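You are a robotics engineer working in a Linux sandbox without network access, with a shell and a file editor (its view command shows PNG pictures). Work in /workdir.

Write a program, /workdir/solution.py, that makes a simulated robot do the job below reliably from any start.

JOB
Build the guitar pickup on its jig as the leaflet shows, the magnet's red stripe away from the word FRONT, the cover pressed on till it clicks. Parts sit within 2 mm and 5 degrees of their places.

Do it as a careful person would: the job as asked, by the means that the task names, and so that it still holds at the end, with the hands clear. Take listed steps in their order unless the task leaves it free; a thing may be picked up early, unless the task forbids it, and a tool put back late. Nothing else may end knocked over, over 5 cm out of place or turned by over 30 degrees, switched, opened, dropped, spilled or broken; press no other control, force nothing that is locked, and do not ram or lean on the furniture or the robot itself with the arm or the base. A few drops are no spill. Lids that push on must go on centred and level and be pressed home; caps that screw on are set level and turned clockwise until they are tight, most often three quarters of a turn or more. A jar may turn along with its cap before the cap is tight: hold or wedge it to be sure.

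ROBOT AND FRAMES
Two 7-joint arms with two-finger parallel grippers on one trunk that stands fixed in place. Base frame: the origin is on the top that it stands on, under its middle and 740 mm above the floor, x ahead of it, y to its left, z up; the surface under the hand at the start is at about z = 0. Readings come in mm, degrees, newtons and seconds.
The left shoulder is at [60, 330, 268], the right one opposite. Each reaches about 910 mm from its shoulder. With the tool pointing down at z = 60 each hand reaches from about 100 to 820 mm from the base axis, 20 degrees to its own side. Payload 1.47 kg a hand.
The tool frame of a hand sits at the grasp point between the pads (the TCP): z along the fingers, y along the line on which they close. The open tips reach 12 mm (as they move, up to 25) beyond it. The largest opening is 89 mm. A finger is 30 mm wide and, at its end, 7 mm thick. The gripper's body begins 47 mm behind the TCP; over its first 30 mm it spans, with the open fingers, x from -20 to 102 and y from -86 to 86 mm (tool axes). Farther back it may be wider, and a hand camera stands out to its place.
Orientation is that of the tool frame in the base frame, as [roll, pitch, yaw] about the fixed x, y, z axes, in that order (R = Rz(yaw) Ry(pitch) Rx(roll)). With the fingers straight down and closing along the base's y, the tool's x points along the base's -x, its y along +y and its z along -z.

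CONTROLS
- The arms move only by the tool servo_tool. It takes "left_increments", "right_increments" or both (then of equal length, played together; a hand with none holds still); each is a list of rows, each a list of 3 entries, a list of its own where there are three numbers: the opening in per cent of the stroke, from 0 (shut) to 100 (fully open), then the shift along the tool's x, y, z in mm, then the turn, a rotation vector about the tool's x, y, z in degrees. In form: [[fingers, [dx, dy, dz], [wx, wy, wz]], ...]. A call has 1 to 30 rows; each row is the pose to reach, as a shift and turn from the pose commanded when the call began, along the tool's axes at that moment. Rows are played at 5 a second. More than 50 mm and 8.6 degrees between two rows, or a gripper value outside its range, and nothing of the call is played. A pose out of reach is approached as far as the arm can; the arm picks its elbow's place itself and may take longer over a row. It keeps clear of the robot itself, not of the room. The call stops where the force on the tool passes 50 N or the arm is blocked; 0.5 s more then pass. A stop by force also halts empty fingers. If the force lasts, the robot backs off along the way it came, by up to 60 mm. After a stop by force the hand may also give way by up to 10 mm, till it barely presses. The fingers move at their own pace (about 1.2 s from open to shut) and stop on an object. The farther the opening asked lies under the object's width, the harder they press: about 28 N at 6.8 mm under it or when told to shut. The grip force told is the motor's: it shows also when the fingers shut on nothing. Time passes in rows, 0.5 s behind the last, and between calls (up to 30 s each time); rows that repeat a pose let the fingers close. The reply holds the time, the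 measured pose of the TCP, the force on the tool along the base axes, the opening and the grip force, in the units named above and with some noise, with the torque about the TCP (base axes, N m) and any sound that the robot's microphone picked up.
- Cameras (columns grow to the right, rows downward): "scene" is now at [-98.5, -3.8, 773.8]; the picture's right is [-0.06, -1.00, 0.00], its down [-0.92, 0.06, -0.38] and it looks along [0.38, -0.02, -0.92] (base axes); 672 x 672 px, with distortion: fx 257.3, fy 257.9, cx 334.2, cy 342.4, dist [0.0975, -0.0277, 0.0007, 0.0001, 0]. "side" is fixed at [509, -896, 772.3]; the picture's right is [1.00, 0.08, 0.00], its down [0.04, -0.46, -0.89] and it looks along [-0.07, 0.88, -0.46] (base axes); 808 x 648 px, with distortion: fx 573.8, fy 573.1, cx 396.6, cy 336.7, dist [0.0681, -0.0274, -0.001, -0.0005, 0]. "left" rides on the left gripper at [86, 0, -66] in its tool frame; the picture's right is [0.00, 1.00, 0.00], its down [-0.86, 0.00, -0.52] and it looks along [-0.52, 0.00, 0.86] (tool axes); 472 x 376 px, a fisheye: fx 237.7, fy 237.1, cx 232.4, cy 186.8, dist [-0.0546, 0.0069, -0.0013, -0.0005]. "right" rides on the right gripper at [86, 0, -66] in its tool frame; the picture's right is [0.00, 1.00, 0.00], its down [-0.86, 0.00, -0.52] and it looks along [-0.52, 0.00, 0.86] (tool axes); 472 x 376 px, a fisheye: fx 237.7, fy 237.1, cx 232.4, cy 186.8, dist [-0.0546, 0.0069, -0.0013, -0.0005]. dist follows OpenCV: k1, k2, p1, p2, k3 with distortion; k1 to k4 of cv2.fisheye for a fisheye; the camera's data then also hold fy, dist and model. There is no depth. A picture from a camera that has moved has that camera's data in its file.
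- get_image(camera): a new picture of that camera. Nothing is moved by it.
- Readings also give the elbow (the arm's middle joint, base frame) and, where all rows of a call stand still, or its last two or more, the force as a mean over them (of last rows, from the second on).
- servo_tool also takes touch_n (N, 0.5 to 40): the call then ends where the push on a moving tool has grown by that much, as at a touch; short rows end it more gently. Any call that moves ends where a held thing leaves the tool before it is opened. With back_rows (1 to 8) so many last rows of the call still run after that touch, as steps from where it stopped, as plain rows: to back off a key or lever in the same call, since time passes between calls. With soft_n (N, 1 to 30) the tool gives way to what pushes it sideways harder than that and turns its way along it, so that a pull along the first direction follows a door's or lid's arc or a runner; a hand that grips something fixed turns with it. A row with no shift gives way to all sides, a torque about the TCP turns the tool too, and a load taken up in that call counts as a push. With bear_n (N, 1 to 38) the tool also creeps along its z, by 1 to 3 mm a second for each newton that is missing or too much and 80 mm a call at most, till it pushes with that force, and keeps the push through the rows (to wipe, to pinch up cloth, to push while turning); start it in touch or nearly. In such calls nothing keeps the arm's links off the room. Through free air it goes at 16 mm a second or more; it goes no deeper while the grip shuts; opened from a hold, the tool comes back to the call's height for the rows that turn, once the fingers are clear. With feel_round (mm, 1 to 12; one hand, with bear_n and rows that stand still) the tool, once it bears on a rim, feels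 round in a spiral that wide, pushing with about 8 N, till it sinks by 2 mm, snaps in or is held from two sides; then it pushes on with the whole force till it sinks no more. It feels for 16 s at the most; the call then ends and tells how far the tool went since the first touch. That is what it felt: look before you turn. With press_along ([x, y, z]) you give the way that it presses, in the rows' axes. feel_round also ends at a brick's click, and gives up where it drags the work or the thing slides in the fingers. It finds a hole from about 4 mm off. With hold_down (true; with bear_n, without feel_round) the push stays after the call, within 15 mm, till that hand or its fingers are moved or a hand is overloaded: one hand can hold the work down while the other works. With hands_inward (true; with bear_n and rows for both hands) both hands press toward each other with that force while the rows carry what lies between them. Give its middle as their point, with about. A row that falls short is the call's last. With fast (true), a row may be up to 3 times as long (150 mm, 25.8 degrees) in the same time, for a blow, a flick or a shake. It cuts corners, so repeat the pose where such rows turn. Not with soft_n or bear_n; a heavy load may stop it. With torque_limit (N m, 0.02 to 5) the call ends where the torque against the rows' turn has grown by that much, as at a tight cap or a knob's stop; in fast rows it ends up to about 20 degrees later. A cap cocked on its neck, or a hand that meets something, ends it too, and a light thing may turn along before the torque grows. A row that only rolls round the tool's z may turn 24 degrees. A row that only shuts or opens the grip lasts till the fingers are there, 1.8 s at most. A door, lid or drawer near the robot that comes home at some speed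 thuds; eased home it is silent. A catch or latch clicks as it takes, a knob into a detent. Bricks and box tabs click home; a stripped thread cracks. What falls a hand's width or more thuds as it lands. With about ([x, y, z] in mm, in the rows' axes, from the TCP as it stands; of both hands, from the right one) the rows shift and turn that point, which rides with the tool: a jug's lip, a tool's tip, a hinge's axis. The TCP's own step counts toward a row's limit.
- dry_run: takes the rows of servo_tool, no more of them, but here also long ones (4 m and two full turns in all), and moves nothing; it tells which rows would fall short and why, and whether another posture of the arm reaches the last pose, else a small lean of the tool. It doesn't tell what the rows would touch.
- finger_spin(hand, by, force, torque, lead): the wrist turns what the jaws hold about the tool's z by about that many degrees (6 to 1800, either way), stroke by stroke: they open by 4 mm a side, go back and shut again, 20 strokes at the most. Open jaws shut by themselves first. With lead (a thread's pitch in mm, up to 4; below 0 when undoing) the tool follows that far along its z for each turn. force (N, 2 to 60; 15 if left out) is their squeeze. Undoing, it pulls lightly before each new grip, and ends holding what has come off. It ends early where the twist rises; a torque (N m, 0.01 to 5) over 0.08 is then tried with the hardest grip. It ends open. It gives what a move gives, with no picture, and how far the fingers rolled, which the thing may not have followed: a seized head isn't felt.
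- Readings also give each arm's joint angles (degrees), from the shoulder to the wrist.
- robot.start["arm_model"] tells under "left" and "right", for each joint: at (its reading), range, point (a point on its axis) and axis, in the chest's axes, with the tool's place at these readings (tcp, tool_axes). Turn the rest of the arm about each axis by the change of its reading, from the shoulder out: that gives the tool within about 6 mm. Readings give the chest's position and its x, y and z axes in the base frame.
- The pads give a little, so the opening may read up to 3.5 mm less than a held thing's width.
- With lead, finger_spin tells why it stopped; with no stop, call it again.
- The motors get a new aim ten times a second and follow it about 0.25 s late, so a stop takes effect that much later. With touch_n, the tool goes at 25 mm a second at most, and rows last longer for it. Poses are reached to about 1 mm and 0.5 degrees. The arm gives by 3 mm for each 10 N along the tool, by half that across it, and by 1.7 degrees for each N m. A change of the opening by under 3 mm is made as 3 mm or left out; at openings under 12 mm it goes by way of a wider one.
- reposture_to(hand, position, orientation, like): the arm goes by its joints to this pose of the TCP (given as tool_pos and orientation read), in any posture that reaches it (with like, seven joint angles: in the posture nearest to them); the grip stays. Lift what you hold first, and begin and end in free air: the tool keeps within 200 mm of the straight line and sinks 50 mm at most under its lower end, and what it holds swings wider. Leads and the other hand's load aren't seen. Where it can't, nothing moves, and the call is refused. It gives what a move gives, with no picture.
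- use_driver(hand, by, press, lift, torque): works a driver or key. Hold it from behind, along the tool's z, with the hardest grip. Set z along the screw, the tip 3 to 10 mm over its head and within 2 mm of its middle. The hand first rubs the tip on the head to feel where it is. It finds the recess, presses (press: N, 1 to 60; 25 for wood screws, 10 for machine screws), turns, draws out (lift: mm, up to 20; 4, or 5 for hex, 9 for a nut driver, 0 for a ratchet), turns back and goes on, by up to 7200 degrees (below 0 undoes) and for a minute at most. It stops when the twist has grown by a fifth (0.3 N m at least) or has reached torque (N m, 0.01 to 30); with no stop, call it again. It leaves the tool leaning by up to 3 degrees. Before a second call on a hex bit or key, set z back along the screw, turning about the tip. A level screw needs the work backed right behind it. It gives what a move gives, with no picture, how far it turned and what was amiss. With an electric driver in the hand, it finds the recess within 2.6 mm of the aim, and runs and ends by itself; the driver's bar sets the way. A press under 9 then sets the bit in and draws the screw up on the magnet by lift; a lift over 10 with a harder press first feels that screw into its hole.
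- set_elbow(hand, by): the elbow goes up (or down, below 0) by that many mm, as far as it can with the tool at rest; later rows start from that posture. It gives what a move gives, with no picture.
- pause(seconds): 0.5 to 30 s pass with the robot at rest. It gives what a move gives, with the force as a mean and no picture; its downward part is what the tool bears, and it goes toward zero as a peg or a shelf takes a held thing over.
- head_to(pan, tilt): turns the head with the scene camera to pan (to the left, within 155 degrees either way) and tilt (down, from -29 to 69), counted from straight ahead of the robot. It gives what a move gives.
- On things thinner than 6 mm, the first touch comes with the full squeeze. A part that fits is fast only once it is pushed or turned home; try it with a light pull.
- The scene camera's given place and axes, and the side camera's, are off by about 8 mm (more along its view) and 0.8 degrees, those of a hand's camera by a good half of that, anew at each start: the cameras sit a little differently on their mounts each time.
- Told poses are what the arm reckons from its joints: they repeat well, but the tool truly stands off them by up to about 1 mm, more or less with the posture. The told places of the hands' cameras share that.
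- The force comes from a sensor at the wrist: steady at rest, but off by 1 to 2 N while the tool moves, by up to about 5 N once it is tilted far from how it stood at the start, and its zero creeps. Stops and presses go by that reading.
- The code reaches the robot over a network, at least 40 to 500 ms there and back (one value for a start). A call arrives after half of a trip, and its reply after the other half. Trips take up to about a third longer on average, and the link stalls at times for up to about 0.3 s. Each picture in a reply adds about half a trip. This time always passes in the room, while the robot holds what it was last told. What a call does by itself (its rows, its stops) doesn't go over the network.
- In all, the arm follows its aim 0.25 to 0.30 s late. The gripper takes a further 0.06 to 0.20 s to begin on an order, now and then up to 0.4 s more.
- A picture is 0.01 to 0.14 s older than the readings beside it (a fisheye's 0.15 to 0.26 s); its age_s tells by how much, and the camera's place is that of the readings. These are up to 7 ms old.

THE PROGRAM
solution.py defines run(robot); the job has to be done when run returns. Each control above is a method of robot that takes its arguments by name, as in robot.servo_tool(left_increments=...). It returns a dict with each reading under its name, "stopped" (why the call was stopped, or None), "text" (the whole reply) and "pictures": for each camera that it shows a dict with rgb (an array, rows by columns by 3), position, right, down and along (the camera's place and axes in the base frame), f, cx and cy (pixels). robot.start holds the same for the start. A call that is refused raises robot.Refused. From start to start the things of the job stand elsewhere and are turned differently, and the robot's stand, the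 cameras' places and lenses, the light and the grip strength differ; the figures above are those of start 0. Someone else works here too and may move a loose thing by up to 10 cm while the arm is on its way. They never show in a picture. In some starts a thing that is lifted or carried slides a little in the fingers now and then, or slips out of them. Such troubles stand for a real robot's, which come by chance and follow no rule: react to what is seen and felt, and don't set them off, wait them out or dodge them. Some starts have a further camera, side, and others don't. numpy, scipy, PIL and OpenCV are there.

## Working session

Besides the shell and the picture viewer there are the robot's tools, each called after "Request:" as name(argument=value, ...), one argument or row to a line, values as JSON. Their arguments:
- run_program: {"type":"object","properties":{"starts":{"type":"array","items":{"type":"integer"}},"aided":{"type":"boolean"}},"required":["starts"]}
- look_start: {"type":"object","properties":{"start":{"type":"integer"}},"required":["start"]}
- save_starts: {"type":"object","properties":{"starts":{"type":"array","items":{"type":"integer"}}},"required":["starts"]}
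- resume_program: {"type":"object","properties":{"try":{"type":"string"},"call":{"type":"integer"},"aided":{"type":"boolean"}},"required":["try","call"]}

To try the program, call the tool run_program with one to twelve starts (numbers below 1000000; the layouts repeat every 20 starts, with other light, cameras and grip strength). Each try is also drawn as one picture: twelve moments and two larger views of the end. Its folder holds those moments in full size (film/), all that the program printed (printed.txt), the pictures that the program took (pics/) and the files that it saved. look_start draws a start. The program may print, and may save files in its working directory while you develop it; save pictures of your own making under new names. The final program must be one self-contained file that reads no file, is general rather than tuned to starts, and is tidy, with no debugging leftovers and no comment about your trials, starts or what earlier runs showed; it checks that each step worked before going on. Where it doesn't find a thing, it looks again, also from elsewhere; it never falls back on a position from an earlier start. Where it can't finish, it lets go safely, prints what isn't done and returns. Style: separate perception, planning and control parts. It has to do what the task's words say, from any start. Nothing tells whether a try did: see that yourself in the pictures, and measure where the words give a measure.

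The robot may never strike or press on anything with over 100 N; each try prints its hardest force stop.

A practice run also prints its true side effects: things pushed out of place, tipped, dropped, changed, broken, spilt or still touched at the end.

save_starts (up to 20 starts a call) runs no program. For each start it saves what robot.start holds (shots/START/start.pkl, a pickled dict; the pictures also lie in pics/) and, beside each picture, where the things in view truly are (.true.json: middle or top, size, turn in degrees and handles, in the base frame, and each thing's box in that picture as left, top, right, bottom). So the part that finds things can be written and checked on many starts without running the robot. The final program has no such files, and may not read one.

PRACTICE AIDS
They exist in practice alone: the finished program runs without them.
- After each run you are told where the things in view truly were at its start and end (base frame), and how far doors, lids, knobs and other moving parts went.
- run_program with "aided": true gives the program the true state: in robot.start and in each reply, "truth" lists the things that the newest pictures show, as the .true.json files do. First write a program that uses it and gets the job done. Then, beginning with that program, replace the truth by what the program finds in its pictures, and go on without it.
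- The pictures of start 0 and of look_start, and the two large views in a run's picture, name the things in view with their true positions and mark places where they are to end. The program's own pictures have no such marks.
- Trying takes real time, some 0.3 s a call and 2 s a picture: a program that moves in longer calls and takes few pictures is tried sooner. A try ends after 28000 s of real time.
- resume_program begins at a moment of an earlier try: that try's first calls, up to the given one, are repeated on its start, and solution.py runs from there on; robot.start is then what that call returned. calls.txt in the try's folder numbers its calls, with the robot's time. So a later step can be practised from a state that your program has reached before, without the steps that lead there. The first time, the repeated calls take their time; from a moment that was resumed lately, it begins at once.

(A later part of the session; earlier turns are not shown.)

```bash
cd /workdir/dev; cat p3_vision.py p3b_search.py
```

```text
# ======================================================================================== perception

@dataclass
class Eye:
    """What the calibration finds for a hand: its camera's pose on the tool, the arm's offset and the look of grey."""
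    mount: np.ndarray
    shift: np.ndarray = field(default_factory=twist)
    grey: np.ndarray = field(default_factory=lambda: np.full(3, 130.0))


def camera_pose(picture):
    axes = np.column_stack([picture["right"], picture["down"], picture["along"]])
    return frame(Rotation.from_matrix(axes).as_matrix(), picture["position"])


class View:
    """One picture of a hand's fisheye camera, with the told pose of the tool and its opening at that time."""

    def __init__(self, picture, eye, told, opening):
        self.image = picture["rgb"].astype(np.float32)
        self.focal = np.array([picture["f"], picture.get("fy", picture["f"])])
        self.centre = np.array([picture["cx"], picture["cy"]])
        self.lens = [*picture["dist"][3::-1], 1.0]
        self.eye, self.told, self.hand = eye, told, hand_shape(opening)

    @property
    def tool(self):
        return self.eye.shift @ self.told

    @property
    def camera(self):
        return self.tool @ self.eye.mount

    def balance(self, grey):
        """Takes this colour as the camera's grey from now on."""
        self.eye.grey = grey
        vars(self).pop("tones", None)

    @cached_property
    def tones(self):
        logs = np.log(self.image / self.eye.grey + 0.04).astype(np.float32)
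        return np.dstack([logs[..., 1], logs[..., 0] - logs[..., 1], logs[..., 1] - logs[..., 2]])

    @cached_property
    def tints(self):
        """For each colour, how like it each pixel is."""
        return {name: np.exp(-0.5 * (((self.tones - mean) / spread) ** 2).sum(2)).astype(np.float32)
                for name, (mean, spread) in COLOURS.items()}

    @cached_property
    def ridges(self):
        """Edge strength times the cosine and sine of twice the edge's direction, at three blurs."""
        soft = cv2.GaussianBlur(260 * np.sqrt(self.image / self.eye.grey).astype(np.float32), None, 0.6)
        dx, dy = cv2.Sobel(soft, -1, 1, 0, scale=1 / 8), cv2.Sobel(soft, -1, 0, 1, scale=1 / 8)
        doubled = np.dstack([(dx * dx - dy * dy).sum(2), 2 * (dx * dy).sum(2)])
        doubled /= norm(doubled, axis=2, keepdims=True) + 200
        zoom = 1.6 if self.camera[2, 3] < 185 else 1.0
        return [cv2.GaussianBlur(doubled, None, blur) for blur in (0.7, 1.2 * zoom, 2 * zoom)]

    def pixels(self, points):
        """Pixels of points given in the camera's frame."""
        radius = np.hypot(points[..., 0], points[..., 1]) + 1e-9
        ray = np.minimum(np.arctan2(radius, points[..., 2]), 1.5)
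        bent = ray * np.polyval(self.lens, ray * ray)
        return points[..., :2] * (bent / radius)[..., None] * self.focal + self.centre

    def project(self, points):
        return self.pixels(apply(inv(self.camera), points))

    def sample(self, pixels, image=None):
        pixels = np.atleast_3d(pixels.T).T.astype(np.float32)
        return cv2.remap(self.image if image is None else image, pixels[..., 0], pixels[..., 1], cv2.INTER_CUBIC)

    def sees(self, points, others=()):
        """Which points lie in the picture, hidden neither by the hand nor by the other (shape, pose) pairs."""
        pixels = self.project(points)
        seen = (pixels > 4).all(1) & (pixels < np.array(self.image.shape[1::-1]) - 5).all(1)
        seen &= norm(pixels - self.centre, axis=1) < 0.97 * self.focal[0]
        for shape, pose in [*others, (self.hand, self.tool)]:
            seen[seen] = ~shape.hides(apply(inv(pose), points[seen]), apply(inv(pose), self.camera[:3, 3]))
        return seen

    def ground(self, image, x, y, z, others=()):
        """An image of this view laid out on the level z over x (rows) and y (columns), and where it shows."""
        points = np.stack(np.broadcast_arrays(x[:, None], y, z), -1)
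        seen = self.sees(points.reshape(-1, 3), others).reshape(points.shape[:2])
        return self.sample(self.project(points), image), seen

    def outline(self, shape, pose, others=()):
        """The shape's edge points that show: their indices, pixels and normals in the picture."""
        index = np.flatnonzero(shape.showing(apply(inv(pose), self.camera[:3, 3])))
        index = index[self.sees(apply(pose, shape.points[index]), others)]
        pixels = self.project(apply(pose, shape.points[index]))
        along = self.project(apply(pose, shape.points[index] + 0.1 * shape.tangents[index])) - pixels
        return index, pixels, along[:, ::-1] * [-1, 1] / (norm(along, axis=1)[:, None] + 1e-9)

    def edges(self, shape, pose, reach, others=()):
        """Looks up to reach pixels across each showing edge point for the picture's edge."""
        index, pixels, normals = self.outline(shape, pose, others)
        if not len(index):
            return Edges(index, pixels, normals, np.zeros(0), np.zeros(0))
        steps = np.arange(-reach - 1, reach + 1.01, 0.5)
        across = pixels[:, None] + steps[:, None] * normals[:, None]
        along = (normals[:, ::-1] * [1, -1])[:, None]
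        profile = sum(self.sample(across + side * along) for side in (-1, 0, 1)) / 3
        slope = norm(profile[:, 2:] - profile[:, :-2], axis=2)
        before, here, after, steps = slope[:, :-2], slope[:, 1:-1], slope[:, 2:], steps[2:-2]
        merit = np.where((here >= before) & (here > after) & (here > 6), np.sqrt(here), 0)
        merit = merit * np.exp(-(steps / reach) ** 2)
        best = np.arange(len(index)), merit.argmax(1)
        bend = np.minimum(before[best] - 2 * here[best] + after[best], -1e-6)
        offset = steps[best[1]] + np.clip(0.25 * (before[best] - after[best]) / bend, -0.25, 0.25)
        weight = np.where(merit[best] > 0, np.minimum(here[best] / 25, 1), 0)
        return Edges(index, pixels + offset[:, None] * normals, normals, offset, weight)


@dataclass
class Edges:
    """Edges found in a picture for the points of a shape."""
    index: np.ndarray
    pixels: np.ndarray
    normals: np.ndarray
    offset: np.ndarray
    weight: np.ndarray

    def misfit(self, view, shape, in_camera):
        return ((view.pixels(apply(in_camera, shape.points[self.index])) - self.pixels) * self.normals).sum(1)


def solve(misfit, weight, guess, spread, reach):
    """Robust least squares for parameters that are expected within spread of zero."""
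    spread = np.asarray(spread, float)
    for _ in range(3):
        error = misfit(guess)
        slope = np.stack([(misfit(guess + 0.01 * unit) - error) / 0.01 for unit in np.eye(len(guess))], 1)
        trusted = slope * (weight / (1 + (error / max(reach / 4, 0.45)) ** 2))[:, None]
        guess = guess - np.linalg.solve(trusted.T @ slope + np.diag(spread ** -2), trusted.T @ error + guess / spread ** 2)
    return guess


def refine(shape, pose, views, spread, reaches=(4, 3, 2, 2, 1.5), others=(), axes=None):
    """The pose near the given one at which the shape's edges best match those in the views.

    The spread tells how far it may shift and turn along its own axes, or along those of another pose.
    """
    pivot = pose if axes is None else frame(axes[:3, :3], apply(pose, shape.middle))
    local, change = inv(pivot) @ pose, np.zeros(6)
    for reach in reaches:
        found = [view.edges(shape, pivot @ twist(*change) @ local, reach, others) for view in views]
        in_cameras = [inv(view.camera) @ pivot for view in views]

        def misfit(trial):
            moved = twist(*trial) @ local
            return np.concatenate([e.misfit(v, shape, c @ moved) for e, v, c in zip(found, views, in_cameras)])

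        change = solve(misfit, np.concatenate([e.weight for e in found]), change, spread, reach)
    return pivot @ twist(*change) @ local


def agreement(shape, pose, view, others=()):
    """The share of the shape's showing edge points that lie on an edge of the picture."""
    found = view.edges(shape, pose, 2.5, others)
    return float(((abs(found.offset) < 0.9) & (found.weight > 0)).sum() / max(len(found.index), 30))


def calibrate(shape, pose, views):
    """Finds how the camera sits on its mount, and the told pose of a shape that lies at a known height."""
    spread = [20, 20, 0.01, 0.3, 0.3, 5] + [8, 8, 12, 1, 1, 1]
    eye, change = views[0].eye, np.zeros(12)
    nominal = eye.mount
    for reach in (14, 12, 9, 7, 5, 4, 3, 2, 2, 1.5):
        found = [view.edges(shape, pose @ twist(*change[:6]), reach) for view in views]

        def misfit(trial):
            moved, mount = pose @ twist(*trial[:6]), nominal @ twist(*trial[6:])
            return np.concatenate([e.misfit(v, shape, inv(v.told @ mount) @ moved) for e, v in zip(found, views)])

        change = solve(misfit, np.concatenate([e.weight for e in found]), change, spread, reach)
        eye.mount = nominal @ twist(*change[6:])
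    return pose @ twist(*change[:6])


LEVEL = (3, 3, 0.01, 0.01, 0.01, 3)


def find_jig(views):
    """The jig is the blue block whose edges fit best; its FRONT is the long side with the white letters."""
    x, y = np.arange(60.0, 520, 2), np.arange(-330.0, 330, 2)
    best, found = 0.45, None
    for view in views:
        tones, seen = view.ground(view.tones, x, y, BOARD_TOP + JIG_BODY)
        blue = (seen & (tones[..., 1] < -0.35) & (tones[..., 2] < -0.15)).astype(np.uint8)
        for contour in cv2.findContours(blue, cv2.RETR_EXTERNAL, cv2.CHAIN_APPROX_NONE)[0]:
            (column, row), (across, along), angle = cv2.minAreaRect(contour)
            if 50 < max(across, along) < 85 and 30 < min(across, along) < 60:
                pose = twist(x[0] + 2 * row, y[0] + 2 * column, BOARD_TOP, rz=90 * (across > along) - angle)
                pose = refine(JIG, pose, [view], [10, 10, 0.01, 0.01, 0.01, 8], (8, 6, 4, 3, 2, 2))
                if agreement(JIG, pose, view) > best:
                    best = agreement(JIG, pose, view)
                    found = max(pose, pose @ twist(rz=180), key=lambda turned: lettering(view, turned))
    return found


def lettering(view, jig):
    band = np.array([(x, y, JIG_BODY - 1) for x in range(-30, 31, 2) for y in range(-35, -20, 2)])
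    return view.sample(view.project(apply(jig, band)))[..., 0].mean()


def board_grey(view, jig):
    """The colour that the grey board around the jig has in this camera."""
    x, y = jig[0, 3] + np.arange(-80, 80, 4.0), jig[1, 3] + np.arange(-170, 170, 4.0)
    image, seen = view.ground(view.image, x, y, BOARD_TOP, [(JIG, jig)])
    return np.median(image[seen], 0)


def find_board(views, jig):
    start = twist(*jig[:2, 3], jig[2, 3] - BOARD_TOP, rz=heading(jig))
    return refine(BOARD, start, views, [30, 30, 0.01, 0.01, 0.01, 5], (12, 8, 5, 3, 2), [(JIG, jig)])


def find_leaflet(views, board):
    """The pose of the middle of the leaflet's foot and its width, from where paper follows wood; or None."""
    x, y = np.arange(board[0, 3] + 118, 640, 3), np.arange(-450.0, 450, 3)
    foot = []
    for view in views:
        tones, seen = view.ground(view.tones, x, y, 0)
        paper = (seen & (tones[..., 1] < 0.17) & (tones[..., 0] > -0.8)).astype(np.uint8)
        paper = cv2.morphologyEx(paper, cv2.MORPH_OPEN, np.ones((3, 15), np.uint8))
        foot += [(x[row], y[column]) for column, row in enumerate(paper.argmax(0)) if row > 1 and seen[row - 2, column]]
    if len(foot) < 40:
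        return None
    foot = np.array(foot)
    lines = [(slope, offset) for slope in np.arange(-0.5, 0.5, 0.01) for offset in np.arange(x[0] - 80, x[-1], 2)]
    on_line = max((abs(foot[:, 0] - slope * foot[:, 1] - offset) < 3 for slope, offset in lines), key=np.sum)
    slope, offset = np.polyfit(foot[on_line, 1], foot[on_line, 0], 1)
    first, last = np.percentile(foot[on_line, 1], [0.5, 99.5])
    middle = (first + last) / 2
    return twist(slope * middle + offset, middle, rz=-90 - math.degrees(math.atan(slope))), last - first


def likeness(view, shape, pose, poses, blur, others):
    """How well edges and colours of the picture fit each of the poses, which all lie near the given one."""
    in_camera = inv(view.camera) @ poses
    showing = view.outline(shape, pose, others)[0]
    if len(showing) < 12:
        return np.zeros(len(poses))
    index = showing[::len(showing) // 130 + 1]
    pixels = view.pixels(apply(in_camera, shape.points[index]))
    x, y = np.moveaxis(view.pixels(apply(in_camera, shape.points[index] + 0.1 * shape.tangents[index])) - pixels, 2, 0)
    ridge = view.sample(pixels, view.ridges[blur])
    fit = ((y * y - x * x) * ridge[..., 0] - 2 * x * y * ridge[..., 1]) / (x * x + y * y + 1e-9)
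    edges = (fit.mean(1) - (0.17, 0.12, 0.08)[blur]) * 2.5 * len(showing) / len(shape.points)
    return edges + 0.5 * colouring(view, shape, pose, poses, others)


def colouring(view, shape, pose, poses, others=()):
    """How well the shape's colours show where each of the poses would put them."""
    eye, found = apply(inv(pose), view.camera[:3, 3]), [np.zeros((len(poses), 1))]
    for colour, patch in shape.patches.items():
        points, faces = patch[:, 0], patch[:, 1]
        shown = ((eye - points) * faces).sum(1) > 0.3 * norm(eye - points, axis=1)
        shown &= ~shape.hides(points, eye) & view.sees(apply(pose, points), others)
        if shown.any():
            found.append(view.sample(view.project(apply(poses, points[shown])), view.tints[colour]))
    return np.hstack(found).mean(1)


def hover(shape, poses, supports):
    """How high the shape floats, in each pose, over the table and the (shape, pose) pairs that lie on it."""
    points = apply(poses, shape.points[::3])
    floor = np.zeros(points.shape[:2])
    for support, pose in supports:
        local = apply(inv(pose), points)
        for low, high in support.boxes:
            over = ((local[..., :2] > low[:2] + 1.2) & (local[..., :2] < high[:2] - 1.2)).all(2)
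            floor = np.maximum(floor, over * (pose[2, 3] + high[2]))
    return (points[..., 2] - floor).min(1)


def first(entry):
    return entry[0]


class Search:
    """Looks in some views for the pose of a shape that rests on the supports, among other things that may hide it."""

    COARSE = ((1, 2), (1, 2), (0.7, 2))
    FINE = ((0.5, 1), (0.35, 1), (0.25, 1), (0.15, 1))

    def __init__(self, shape, views, supports, others):
        self.shape, self.views, self.supports, self.others = shape, views, supports, others
        self.centre, self.random = twist(*shape.middle), np.random.default_rng(0)

    def best(self, pose, poses, blur):
        """The best of some poses near the given one, with its merit; lower poses are the likelier ones."""
        poses[:, 2, 3] -= np.minimum(hover(self.shape, poses, self.supports) + 0.5, 0)
        merit = np.mean([likeness(view, self.shape, pose, poses, blur, self.others) for view in self.views], 0)
        merit -= 0.002 * (poses @ self.centre)[:, 2, 3]
        return merit.max(), poses[merit.argmax()]

    def polish(self, pose, spread):
        pose = refine(self.shape, pose, self.views, spread, (2, 2, 1.5), self.others)
        return self.best(pose, pose[None].copy(), 0)

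    def climb(self, pose, stages=COARSE + FINE):
        for size, blur in stages:
            steps = self.random.normal(size=(160, 6)) * (self.random.random((160, 6)) < 0.6) * size * [2, 2, 3, 10, 4, 5]
            steps[0] = 0
            turns = np.tile(np.eye(4), (len(steps), 1, 1))
            turns[:, :3, :3] = Rotation.from_rotvec(steps[:, 3:], degrees=True).as_matrix()
            poses = pose @ self.centre @ turns @ inv(self.centre)
            poses[:, :3, 3] += steps[:, :3]
            pose = self.best(pose, poses, blur)[1]
        return self.polish(pose, [2, 2, 2, 5, 5, 5])

    def around(self, point, radius):
        """The best pose, on any of the long faces, with its middle near the point; and its merit."""
        steps = np.linspace(-radius, radius, 11)
        shifts, starts = np.array([twist(x, y) for x in steps for y in steps]), []
        for roll in (0, 90, 180, 270):
            tried = []
            for yaw in range(0, 180, 12):
                poses = shifts @ twist(*point[:2], rz=yaw) @ twist(rx=roll) @ inv(self.centre)
                poses[:, 2, 3] -= hover(self.shape, poses, self.supports)
                tried.append(self.best(poses[len(poses) // 2].copy(), poses, 2))
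            starts += [pose for _, pose in sorted(tried, key=first, reverse=True)[:1 if roll else 3]]
        middle = max(map(self.climb, starts), key=first)[1] @ self.centre
        flips = [middle @ twist(rx=roll) @ twist(rz=yaw) @ inv(self.centre) for roll in (0, 180) for yaw in (0, 180)]
        return max(map(self.climb, flips), key=first)

    def flat(self, pose):
        """The pose laid level, and down on its support if that is near; and whether it is."""
        flat = twist(*(pose @ self.centre)[:3, 3], rz=heading(pose)) @ inv(self.centre)
        height = hover(self.shape, flat[None], self.supports)[0]
        down = abs(height) < 2.5
        return twist(z=-height * down) @ flat, down

    def settle(self, pose):
        """The best of the poses that differ from this one by a little roll; a level one is preferred."""
        starts = [pose @ self.centre @ twist(rx=roll) @ inv(self.centre) for roll in (-16, 0, 16)]
        merit, pose = max((self.climb(start, self.FINE) for start in (*starts, self.flat(pose)[0])), key=first)
        flat, down = self.flat(pose)
        flat_merit, flat = self.polish(flat, [2, 2, 0.01 if down else 2, 0.01, 0.01, 3])
        return (flat_merit, flat) if tilt(pose) < 10 and flat_merit > merit - 0.08 else (merit, pose)


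def poles_up(pose, views):
    """A bobbin's pose, turned over if it is the other flange that has the poles."""
    turned, vote = pose @ twist(z=BOBBIN_TOP, rx=180), 0.0
    poles = np.array([[(x, 0, BOBBIN_TOP)] for x in (-14.4, -4.8, 4.8, 14.4)])
    ring = np.c_[circle(1, 0, 0), np.zeros(8)]
    for view, (sign, guess) in itertools.product(views, ((1, pose), (-1, turned))):
        eye = apply(inv(guess), view.camera[:3, 3])
        facing = eye[2] / norm(eye)
        if facing > 0.3 and view.sees(apply(guess, poles[:, 0])).all():
            on, beside = (view.sample(view.project((poles + size * ring) @ guess[:3, :3].T + guess[:3, 3]), view.tones)
                          for size in (1.2, 4.4))
            contrast = np.sqrt(((on - np.median(beside, 1, keepdims=True)) ** 2).sum(2).mean())
            vote += sign * facing * (min(contrast, 0.3) - 0.13)
    return pose if vote >= 0 else turned


def spots(shape, views, others, count=4):
    """Places on the table where something stands out in the shape's colours, the likeliest first."""
    x, y = np.arange(40.0, 560, 3), np.arange(-360.0, 360, 3)
    total, cover = 0.0, 0.7
    for view in views:
        image, seen = view.ground(view.image, x, y, 14, others)
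        backdrop = cv2.medianBlur(np.clip(image, 0, 255).astype(np.uint8), 25).astype(float)
        odd = np.clip(norm(image - backdrop, axis=2) / (0.15 * norm(backdrop, axis=2) + 8) - 1, 0, 1)
        tints = np.dstack([view.ground(view.tints[colour], x, y, 14)[0] for colour in shape.patches])
        total, cover = total + np.maximum(tints, 0) * (odd * seen)[..., None], cover + seen
    evidence = np.atleast_3d(cv2.GaussianBlur(total / cover[..., None], None, 6)).prod(2)
    found = []
    for _ in range(count):
        row, column = np.unravel_index(evidence.argmax(), evidence.shape)
        found.append(np.array([x[row], y[column]]))
        evidence[np.hypot(x[:, None] - x[row], y - y[column]) < 35] = -1
    return found


class Scene:
    """What is known of where the things are."""

    def __init__(self):
        self.jig = self.board = self.leaflet = self.rest = None
        self.loose, self.fitted = {}, {}

    def pose(self, part):
        return self.jig @ self.fitted[part] if part in self.fitted else self.loose[part]

    def middle(self, part):
        return apply(self.pose(part), part.shape.middle)

    def seat(self, part):
        return self.jig @ part.seat if part is BASEPLATE else self.pose(BASEPLATE) @ part.seat

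    def things(self, but=None):
        parts = [part for part in (*self.fitted, *self.loose) if part is not but]
        return [(JIG, self.jig)] + [(part.shape, self.pose(part)) for part in parts]

    def supports(self, but=None):
        fitted = [(part.shape, self.pose(part)) for part in self.fitted if part is not but]
        return [(BOARD, self.board), (JIG, self.jig), *fitted]

    def search(self, part, views):
        return Search(part.shape, views, self.supports(part), self.things(part))

    def shows(self, part, pose, view):
        return agreement(part.shape, pose, view, self.things(part))

    def move_jig(self, pose):
        """Takes a new measure of the jig; the board and the magnet's rest are one piece with it."""
        change = pose @ inv(self.jig)
        self.jig, self.board = pose, change @ self.board
        self.rest = None if self.rest is None else change @ self.rest

    def sight_room(self, views):
        self.board = find_board(views, self.jig)
        self.leaflet = find_leaflet(views, self.board) or self.leaflet

    def seek(self, part, views):
        """Looks for a loose part all over the views, and tells whether it was found."""
        self.loose.pop(part, None)
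        best = 0.25
        for spot in spots(part.shape, views, self.things()):
            patch = np.r_[spot, 14] + np.c_[rectangle(30, 30), np.zeros(4)]
            nearest = sorted(views, key=lambda view: norm(view.camera[:3, 3] - patch[0]) / (0.05 + view.sees(patch).mean()))
            merit, pose = self.search(part, nearest[:3]).around(spot, 20)
            if merit > best:
                best, self.loose[part] = merit, pose
            if best > 0.42:
                break
        return part in self.loose

    def measure(self, part, views):
        """Measures a loose part in close views, and tells whether it lies about where it was expected."""
        search = self.search(part, views)
        pose = max(search.around(self.middle(part), 12), search.climb(self.loose[part]), key=first)[1]
        merit, pose = search.settle(poles_up(pose, views) if part in (BLACK, CREAM) else pose)
        edges = [self.shows(part, pose, view) for view in views]
        if merit < 0.28 or np.mean(edges) < 0.56 or min(edges) < 0.35:
            return False
        self.loose[part] = pose
        if part is MAGNET and self.rest is None and hover(part.shape, pose[None], self.supports())[0] > 5:
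            self.rest = pose
        return True

    def confirm(self, part, view):
        """Corrects a loose part's place on its support from one more view, and tells whether it is still there."""
        pose = refine(part.shape, self.loose[part], [view], LEVEL, (5, 4, 3, 2, 1.5), self.things(part), twist())
        if self.shows(part, pose, view) < 0.4 or gap(pose, self.loose[part])[0] > 4:
            return False
        self.loose[part] = pose
        return True

    def sight_jig(self, views, others=()):
        self.move_jig(refine(JIG, self.jig, views, LEVEL, (4, 3, 2, 1.5), [*self.things()[1:], *others]))

    def missing(self, view):
        """The loose parts that ought to show in the view but do not."""
        gone = []
        for part, pose in self.loose.items():
            box = apply(pose, corners(part.shape.bounds))
            if view.sees(box, self.things(part)).all() and norm(view.camera[:3, 3] - pose[:3, 3]) < 300:
                nearby = refine(part.shape, pose, [view], [2, 2, 0.5, 2, 2, 3], (3, 2, 2), self.things(part))
                if likeness(view, part.shape, nearby, nearby[None], 0, self.things(part))[0] < 0.15:
                    gone.append(part)
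        return gone

    def offset(self, part, views):
        """How a part lies off its seat (shift and turn) in close views, or None if it does not show there."""
        self.loose.pop(part, None)
        self.fitted.pop(part, None)
        self.sight_jig(views, [(part.shape, self.seat(part))])
        seat, others = self.seat(part), self.things()
        pose = refine(part.shape, seat, views, [2, 2, 2, 3, 3, 3], (4, 3, 2, 2, 1.5), others)
        tints = np.mean([colouring(view, part.shape, pose, pose[None], others) for view in views])
        edges = np.mean([self.shows(part, pose, view) for view in views])
        return untwist(inv(seat) @ pose) if edges > 0.55 and tints > 0.08 else None

    def note_fitted(self, part, views):
        pose = refine(part.shape, self.seat(part), views, LEVEL, (3, 2, 2, 1.5), self.things())
        self.fitted[part] = inv(self.jig) @ pose


class Load:
    """A part between the fingers, and its pose in the tool frame as the hand's camera follows it."""

    SIDEWAYS = (2, 1, 0.01, 0.2, 0.5, 3)
    ANY_WAY = (5, 1, 5, 1, 10, 5)

    def __init__(self, part, pose, view):
        self.part, self.pose = part, inv(view.tool) @ pose
        self.pose = self.fit(view, self.SIDEWAYS, (4, 3, 2, 1.5))[1]
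        self.unbound = self.fit(view, self.ANY_WAY, (2, 2, 1.5))[1]

    def fit(self, view, spread, reaches, start=None):
        start = view.tool @ (self.pose if start is None else start)
        pose = refine(self.part.shape, start, [view], spread, reaches, axes=view.tool)
        return agreement(self.part.shape, pose, view), inv(view.tool) @ pose

    def follow(self, view):
        """Notes how the part has slid since the last view; tells whether it was recognised."""
        edges, pose = self.fit(view, self.SIDEWAYS, (3, 2, 1.5))
        shift, turn = gap(pose, self.pose)
        if edges > 0.45 and shift < 0.6 and turn < 1.2:
            return True
        starts = [twist(x, 0, z) @ self.unbound @ twist(0, 0, 0, *self.pose[1, :3] * pitch)
                  for x, z, pitch in itertools.product((-3, 0, 3), (0, 3, 6), (-8, 0, 8))]
        edges, unbound = max((self.fit(view, self.ANY_WAY, (4, 3, 2, 2, 1.5), start) for start in starts), key=first)
        self.pose, self.unbound = unbound @ inv(self.unbound) @ self.pose, unbound
        return edges > 0.45

    @property
    def box(self):
        points = apply(self.pose, corners(self.part.shape.bounds))
        return np.array([[points.min(0), points.max(0)]])
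```

```bash
cd /workdir/dev; cat p4_planning.py
```

```text
# ======================================================================================== planning

class Obstacles:
    """The things of a scene as boxes that a hand has to keep clear of, each with its own margin."""

    def __init__(self, scene, but=None):
        bodies = [(twist(), TABLE, 0), (twist(), MAST, 8), (scene.board, BOARD.boxes, 0), (scene.jig, JIG.boxes, 0.3)]
        on_jig = but is not None and but in scene.loose and norm((scene.middle(but) - scene.jig[:3, 3])[:2]) < 60
        if scene.leaflet is not None:
            foot, width = scene.leaflet
            sheet = np.array([[(-width / 2 - 10, -2, -20), (width / 2 + 10, 30, 320)]])
            bodies.append((foot @ twist(rx=-LEAFLET_SLOPE), sheet, 4))
        if scene.rest is not None:
            bodies.append((scene.rest, MAGNET_REST, 0))
        bodies += [(scene.pose(part), part.shape.boxes if part is BASEPLATE and on_jig else part.shape.bounds[None], 0.3)
                   for part in (*scene.fitted, *scene.loose) if part is not but]
        entries = [(inv(pose @ twist(*(low + high) / 2)), (high - low) / 2, margin)
                   for pose, boxes, margin in bodies for low, high in boxes]
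        self.into, self.half, self.margin = map(np.array, zip(*entries))

    def clearances(self, poses, boxes):
        """How far the boxes that ride on each pose stay outside each obstacle's margin (separating axes)."""
        relative = self.into @ np.asarray(poses)[:, None]
        turn, shift = relative[..., :3, :3], relative[..., None, :3, 3]
        moving = turn.swapaxes(-1, -2)
        fixed = np.broadcast_to(np.eye(3), turn.shape)
        axes = np.concatenate([fixed, moving, *(np.cross(unit, moving) for unit in np.eye(3))], -2)
        length = norm(axes, axis=-1, keepdims=True)
        axes = np.where(length > 1e-4, axes / np.maximum(length, 1e-4), UP).swapaxes(-1, -2)
        apart = abs((boxes.mean(1) @ moving + shift) @ axes)
        apart -= (boxes[:, 1] - boxes[:, 0]) / 2 @ abs(moving @ axes) + self.half[:, None] @ abs(axes)
        return apart.max(-1).min(-1) - self.margin

    def clearance(self, poses, boxes):
        return self.clearances(poses, boxes).min()


class Arm:
    """Describes tool poses by position, lean and yaw, with the yaw counted the way the wrist can turn."""

    TURN_LIMIT = 148.0

    def __init__(self, shoulder):
        self.shoulder = np.array(shoulder[:2], float)

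    def azimuth(self, position):
        return math.degrees(math.atan2(*(position[:2] - self.shoulder)[::-1]))

    def coordinates(self, pose):
        axis = pose[:3, 2]
        lean = np.array([axis[1], -axis[0]]) / np.sinc(math.acos(np.clip(-axis[2], -1, 1)) / math.pi)
        yaw = heading(twist(0, 0, 0, *-np.degrees(lean)) @ pose)
        azimuth = self.azimuth(pose[:3, 3])
        return np.r_[pose[:3, 3], np.degrees(lean), azimuth + wrap(yaw - azimuth)]

    @staticmethod
    def pose(coordinates):
        return twist(*coordinates[:5]) @ pointing_down(0, 0, 0, coordinates[5])

    def turn(self, pose):
        return self.coordinates(pose)[5] - self.azimuth(pose[:3, 3])

    def strain(self, pose):
        """How awkward a pose is; infinite near the wrist's stops, the arms' stands or a stretched wrist."""
        wrist, lean = pose[:2, 3] - 200 * pose[:2, 2], 180 - tilt(pose)
        own, other = norm(wrist - self.shoulder), norm(wrist - self.shoulder * [1, -1])
        outward = pose[:2, 3] - self.shoulder
        lean_in = math.degrees(math.atan2(pose[:2, 2] @ outward / norm(outward), -pose[2, 2]))
        turn = abs(self.turn(pose))
        if not 185 < own < 760 or other < 150 or lean > 62 or lean_in > 0.04 * norm(outward) - 5 or turn > self.TURN_LIMIT:
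            return math.inf
        return 0.5 * (max(0, 280 - own) + max(0, 230 - other) + max(0, turn - 115) + lean) + 0.2 * max(0, own - 560)

    def between(self, start, end, step, swing):
        """Poses from start (left out) to end, both given as coordinates, at most step and swing apart."""
        change = end - start
        count = math.ceil(max(norm(change[:3]) / step, (norm(change[3:5]) + abs(change[5])) / swing, 1))
        return [self.pose(start + change * k / count) for k in range(1, count + 1)]

    def routes(self, start, end, via):
        """Ways from start to end as lists of coordinates, the lower and shorter ones first."""
        yield [start, end]
        for rise in (0, 8, 16, 24, 35, 50, 80, 130):
            height = max(start[2], end[2]) + rise
            here, there = (np.r_[source[:2], height, source[3:]] for source in (start, end))
            over = [np.r_[via[:2], height, source[3:]] for source in (start, end)]
            for middle in ([], [np.r_[here[:3], end[3:]]], [np.r_[there[:3], start[3:]]], over):
                yield [start, here, *middle, there, end]

    def route(self, start, end, boxes, obstacles, via, margin):
        """A clear way from one pose to another, or None."""
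        needed = np.minimum(margin, obstacles.clearances([start, end], boxes).min(0) - 0.5)
        for way in self.routes(self.coordinates(start), self.coordinates(end), via):
            legs = (self.between(a, b, 8, 5) for a, b in zip(way, way[1:]))
            if all((obstacles.clearances(leg, boxes) >= needed).all() and
                   all(abs(self.turn(pose)) < self.TURN_LIMIT + 10 for pose in leg[::3]) for leg in legs):
                return way
        return None


@dataclass(order=True)
class Option:
    """Something a hand could do: the poses that it would pass, with its fingers this far open at the first."""
    cost: float
    poses: list = field(compare=False)
    opening: float = field(compare=False)
    move: "Move" = field(compare=False, default=None)

    def resembles(self, other):
        return (np.array([gap(self.poses[end], other.poses[end]) for end in (0, -1)]) < (20, 8)).all()


# Where a point lies for a look at it: how far towards the camera's side of the TCP, and how far below.
CLOSE = ((-10, 55), (-10, 80), (60, 70), (-70, 85), (60, 110), (-110, 110))
WIDE = ((0, 175), (70, 185), (-70, 175))


def outlooks(arm, here, point, stances, obstacles, taken):
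    """Poses, with their costs, from which the camera sees a point from another side than in the views taken."""
    boxes, options = np.vstack([hand_boxes(opening) for opening in (20, 55, FULL_OPENING)]), []
    for (rank, (ahead, below)), turn in itertools.product(enumerate(stances), range(-135, 136, 15)):
        pose = pointing_down(*point[:2], point[2] + below, arm.azimuth(point) + turn) @ twist(-ahead)
        ray = apply(pose, CAMERA) - point
        rays = [view.camera[:3, 3] - point for view in taken]
        apart = min([math.degrees(math.acos(min(ray @ other / norm(ray) / norm(other), 1))) for other in rays] + [45])
        cost = arm.strain(pose) + 15 * rank + 4 * (45 - apart) + 0.1 * abs(arm.turn(pose) - arm.turn(here))
        if cost < math.inf and apart > 15 and obstacles.clearance([pose], boxes) > 5:
            options.append(Option(cost, [pose], FULL_OPENING))
    return options


@dataclass
class Move:
    """Takes a part with the tool at a pose in the part's frame, and puts it at the target."""
    part: Part
    tool: np.ndarray
    width: float
    opening: float
    target: np.ndarray = None
    fits: bool = False

    def approach(self, pose):
        """The tool's pose with its tips just clear of the part that lies at the given pose."""
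        nearest = apply(inv(self.tool), corners(self.part.shape.bounds))[:, 2].min()
        return pose @ self.tool @ twist(z=nearest - tip_reach(self.opening) - 10)

    def room(self, pose, obstacles):
        """The hand's clearance on its way in to the part at this pose, and while it closes."""
        way = [pose @ self.tool @ twist(z=-back) for back in (0, 12, 25, 40)]
        return min(obstacles.clearance(way, hand_boxes(self.opening)), obstacles.clearance(way[:1], hand_boxes(self.width)))

    def option(self, cost, pose):
        grasp, place = pose @ self.tool, self.target @ self.tool
        return Option(cost, [self.approach(pose), grasp, twist(z=30) @ grasp, twist(z=30) @ place, place], self.opening, self)


def grasps(arm, part, pose, grips, leans, obstacles):
    """The moves, as yet without a target, with which the arm can take a part, and their costs."""
    for (rank, grip), flip, lean in itertools.product(enumerate(grips), (0, 180), leans):
        if abs((pose @ grip.tool(flip, 0, 0))[2, 1]) > 0.5 or arm.strain(pose @ grip.tool(flip, 0, 0, lean)) == math.inf:
            continue
        for (shallow, depth), shift in itertools.product(enumerate(grip.depths), grip.shifts):
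            for play in (8, 5):
                move = Move(part, grip.tool(flip, depth, shift, lean), grip.width, min(grip.width + play, FULL_OPENING))
                room = move.room(pose, obstacles)
                if room > 0.8:
                    cost = 15 * rank + 6 * shallow + abs(shift) + 3 * (8 - play) + 8 * max(0, 2 - room)
                    yield cost + arm.strain(pose @ move.tool), move
                    break


def fittings(arm, scene, part):
    """Moves that take a part straight to its seat."""
    pose, options = scene.loose[part], []
    for cost, move in grasps(arm, part, pose, part.fitting_grips, [0], Obstacles(scene, part)):
        for turn in part.turns:
            target = scene.seat(part) @ twist(rz=turn)
            towards_front = (inv(scene.jig) @ target @ move.tool)[1, 3] < PIN_Y
            if not (part is CREAM and towards_front):
                fitting = replace(move, target=target, fits=True)
                options.append(fitting.option(cost + arm.strain(target @ move.tool), pose))
    return [option for option in options if option.cost < math.inf]


def free_places(scene, part, obstacles):
    """Spots on the board with room for a part, with their costs."""
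    radius, places = norm(part.shape.bounds[1, :2]), []
    box = np.array([[(-radius, -radius, 0), (radius, radius, 5)]])
    for x, y in itertools.product(np.linspace(-1, 1, 17) * (200 - radius), np.linspace(-1, 1, 8) * (100 - radius)):
        place = scene.board @ twist(x, y, BOARD_TOP)
        room = obstacles.clearances([place], box)[0, 1 + len(MAST) + 1:].min()
        way = norm(place[:2, 3] - scene.middle(part)[:2])
        if room > -6 and way > 25:
            places.append((0.1 * way + 3 * max(0, 20 - room) + 0.5 * max(0, 190 - place[0, 3]), place))
    return sorted(places, key=first)[:6]


def layings(arm, scene, part):
    """Moves that lay a part down on a free spot, as nearly upright as one grip can turn it."""
    pose, obstacles, centre = scene.loose[part], Obstacles(scene, part), twist(*part.shape.middle)
    roll = math.degrees(math.atan2(pose[2, 1], pose[2, 2]))
    side = math.copysign(1, roll)
    rolls = [(0, 0)] if abs(roll) < 50 else [(0, 0), (15, 15 * side), (30, 25 * side), (300, 90 * side)]
    if abs(roll) > 125:
        rolls = [(0, 90), (0, -90), (20, 105), (20, -105), (300, 180)]
    grips = part.fitting_grips + part.other_grips
    taken = sorted(grasps(arm, part, pose, grips, range(-180, 180, 10), obstacles), key=first)
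    places, options = free_places(scene, part, obstacles), []
    for roll_cost, new_roll in rolls:
        lying = twist(rx=new_roll) @ inv(centre)
        lying[2, 3] -= apply(lying, part.shape.points)[:, 2].min()
        bare = twist(1000, 0, 0.5) @ lying
        usable = [(cost, move) for cost, move in taken if tilt(bare @ move.tool) > 118 and
                  abs((bare @ move.tool)[2, 1]) < 0.1 and
                  apply(bare @ move.tool, corners(hand_boxes(move.opening)))[:, 2].min() > 0]
        for (cost, move), (place_cost, place), yaw in itertools.product(usable[:8], places, range(0, 360, 30)):
            laying = replace(move, target=place @ twist(rz=yaw) @ lying)
            total = roll_cost + cost + place_cost + arm.strain(laying.target @ move.tool) + 0.2 * abs(wrap(2 * yaw))
            if total < math.inf:
                options.append((total, laying))
    clear = (entry for entry in sorted(options, key=first) if entry[1].room(twist(z=1) @ entry[1].target, obstacles) > 0.4)
    return [move.option(cost, pose) for cost, move in itertools.islice(clear, 200)]


def next_aim(misses):
    """The likeliest offset (along the tool's x and y) of a part's guides, given the offsets at which it missed them."""
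    steps = np.arange(-3, 3.1, 0.25)
    offsets = np.stack(np.meshgrid(steps, steps, indexing="ij"), -1)
    belief = np.exp(-0.5 * ((offsets / (1.0, 0.55)) ** 2).sum(2))
    for miss in misses:
        belief *= 1 - 0.97 * np.exp(-(norm(offsets - miss, axis=2) / 0.9) ** 4)
    return offsets.reshape(-1, 2)[cv2.GaussianBlur(belief, None, 2).argmax()]
```

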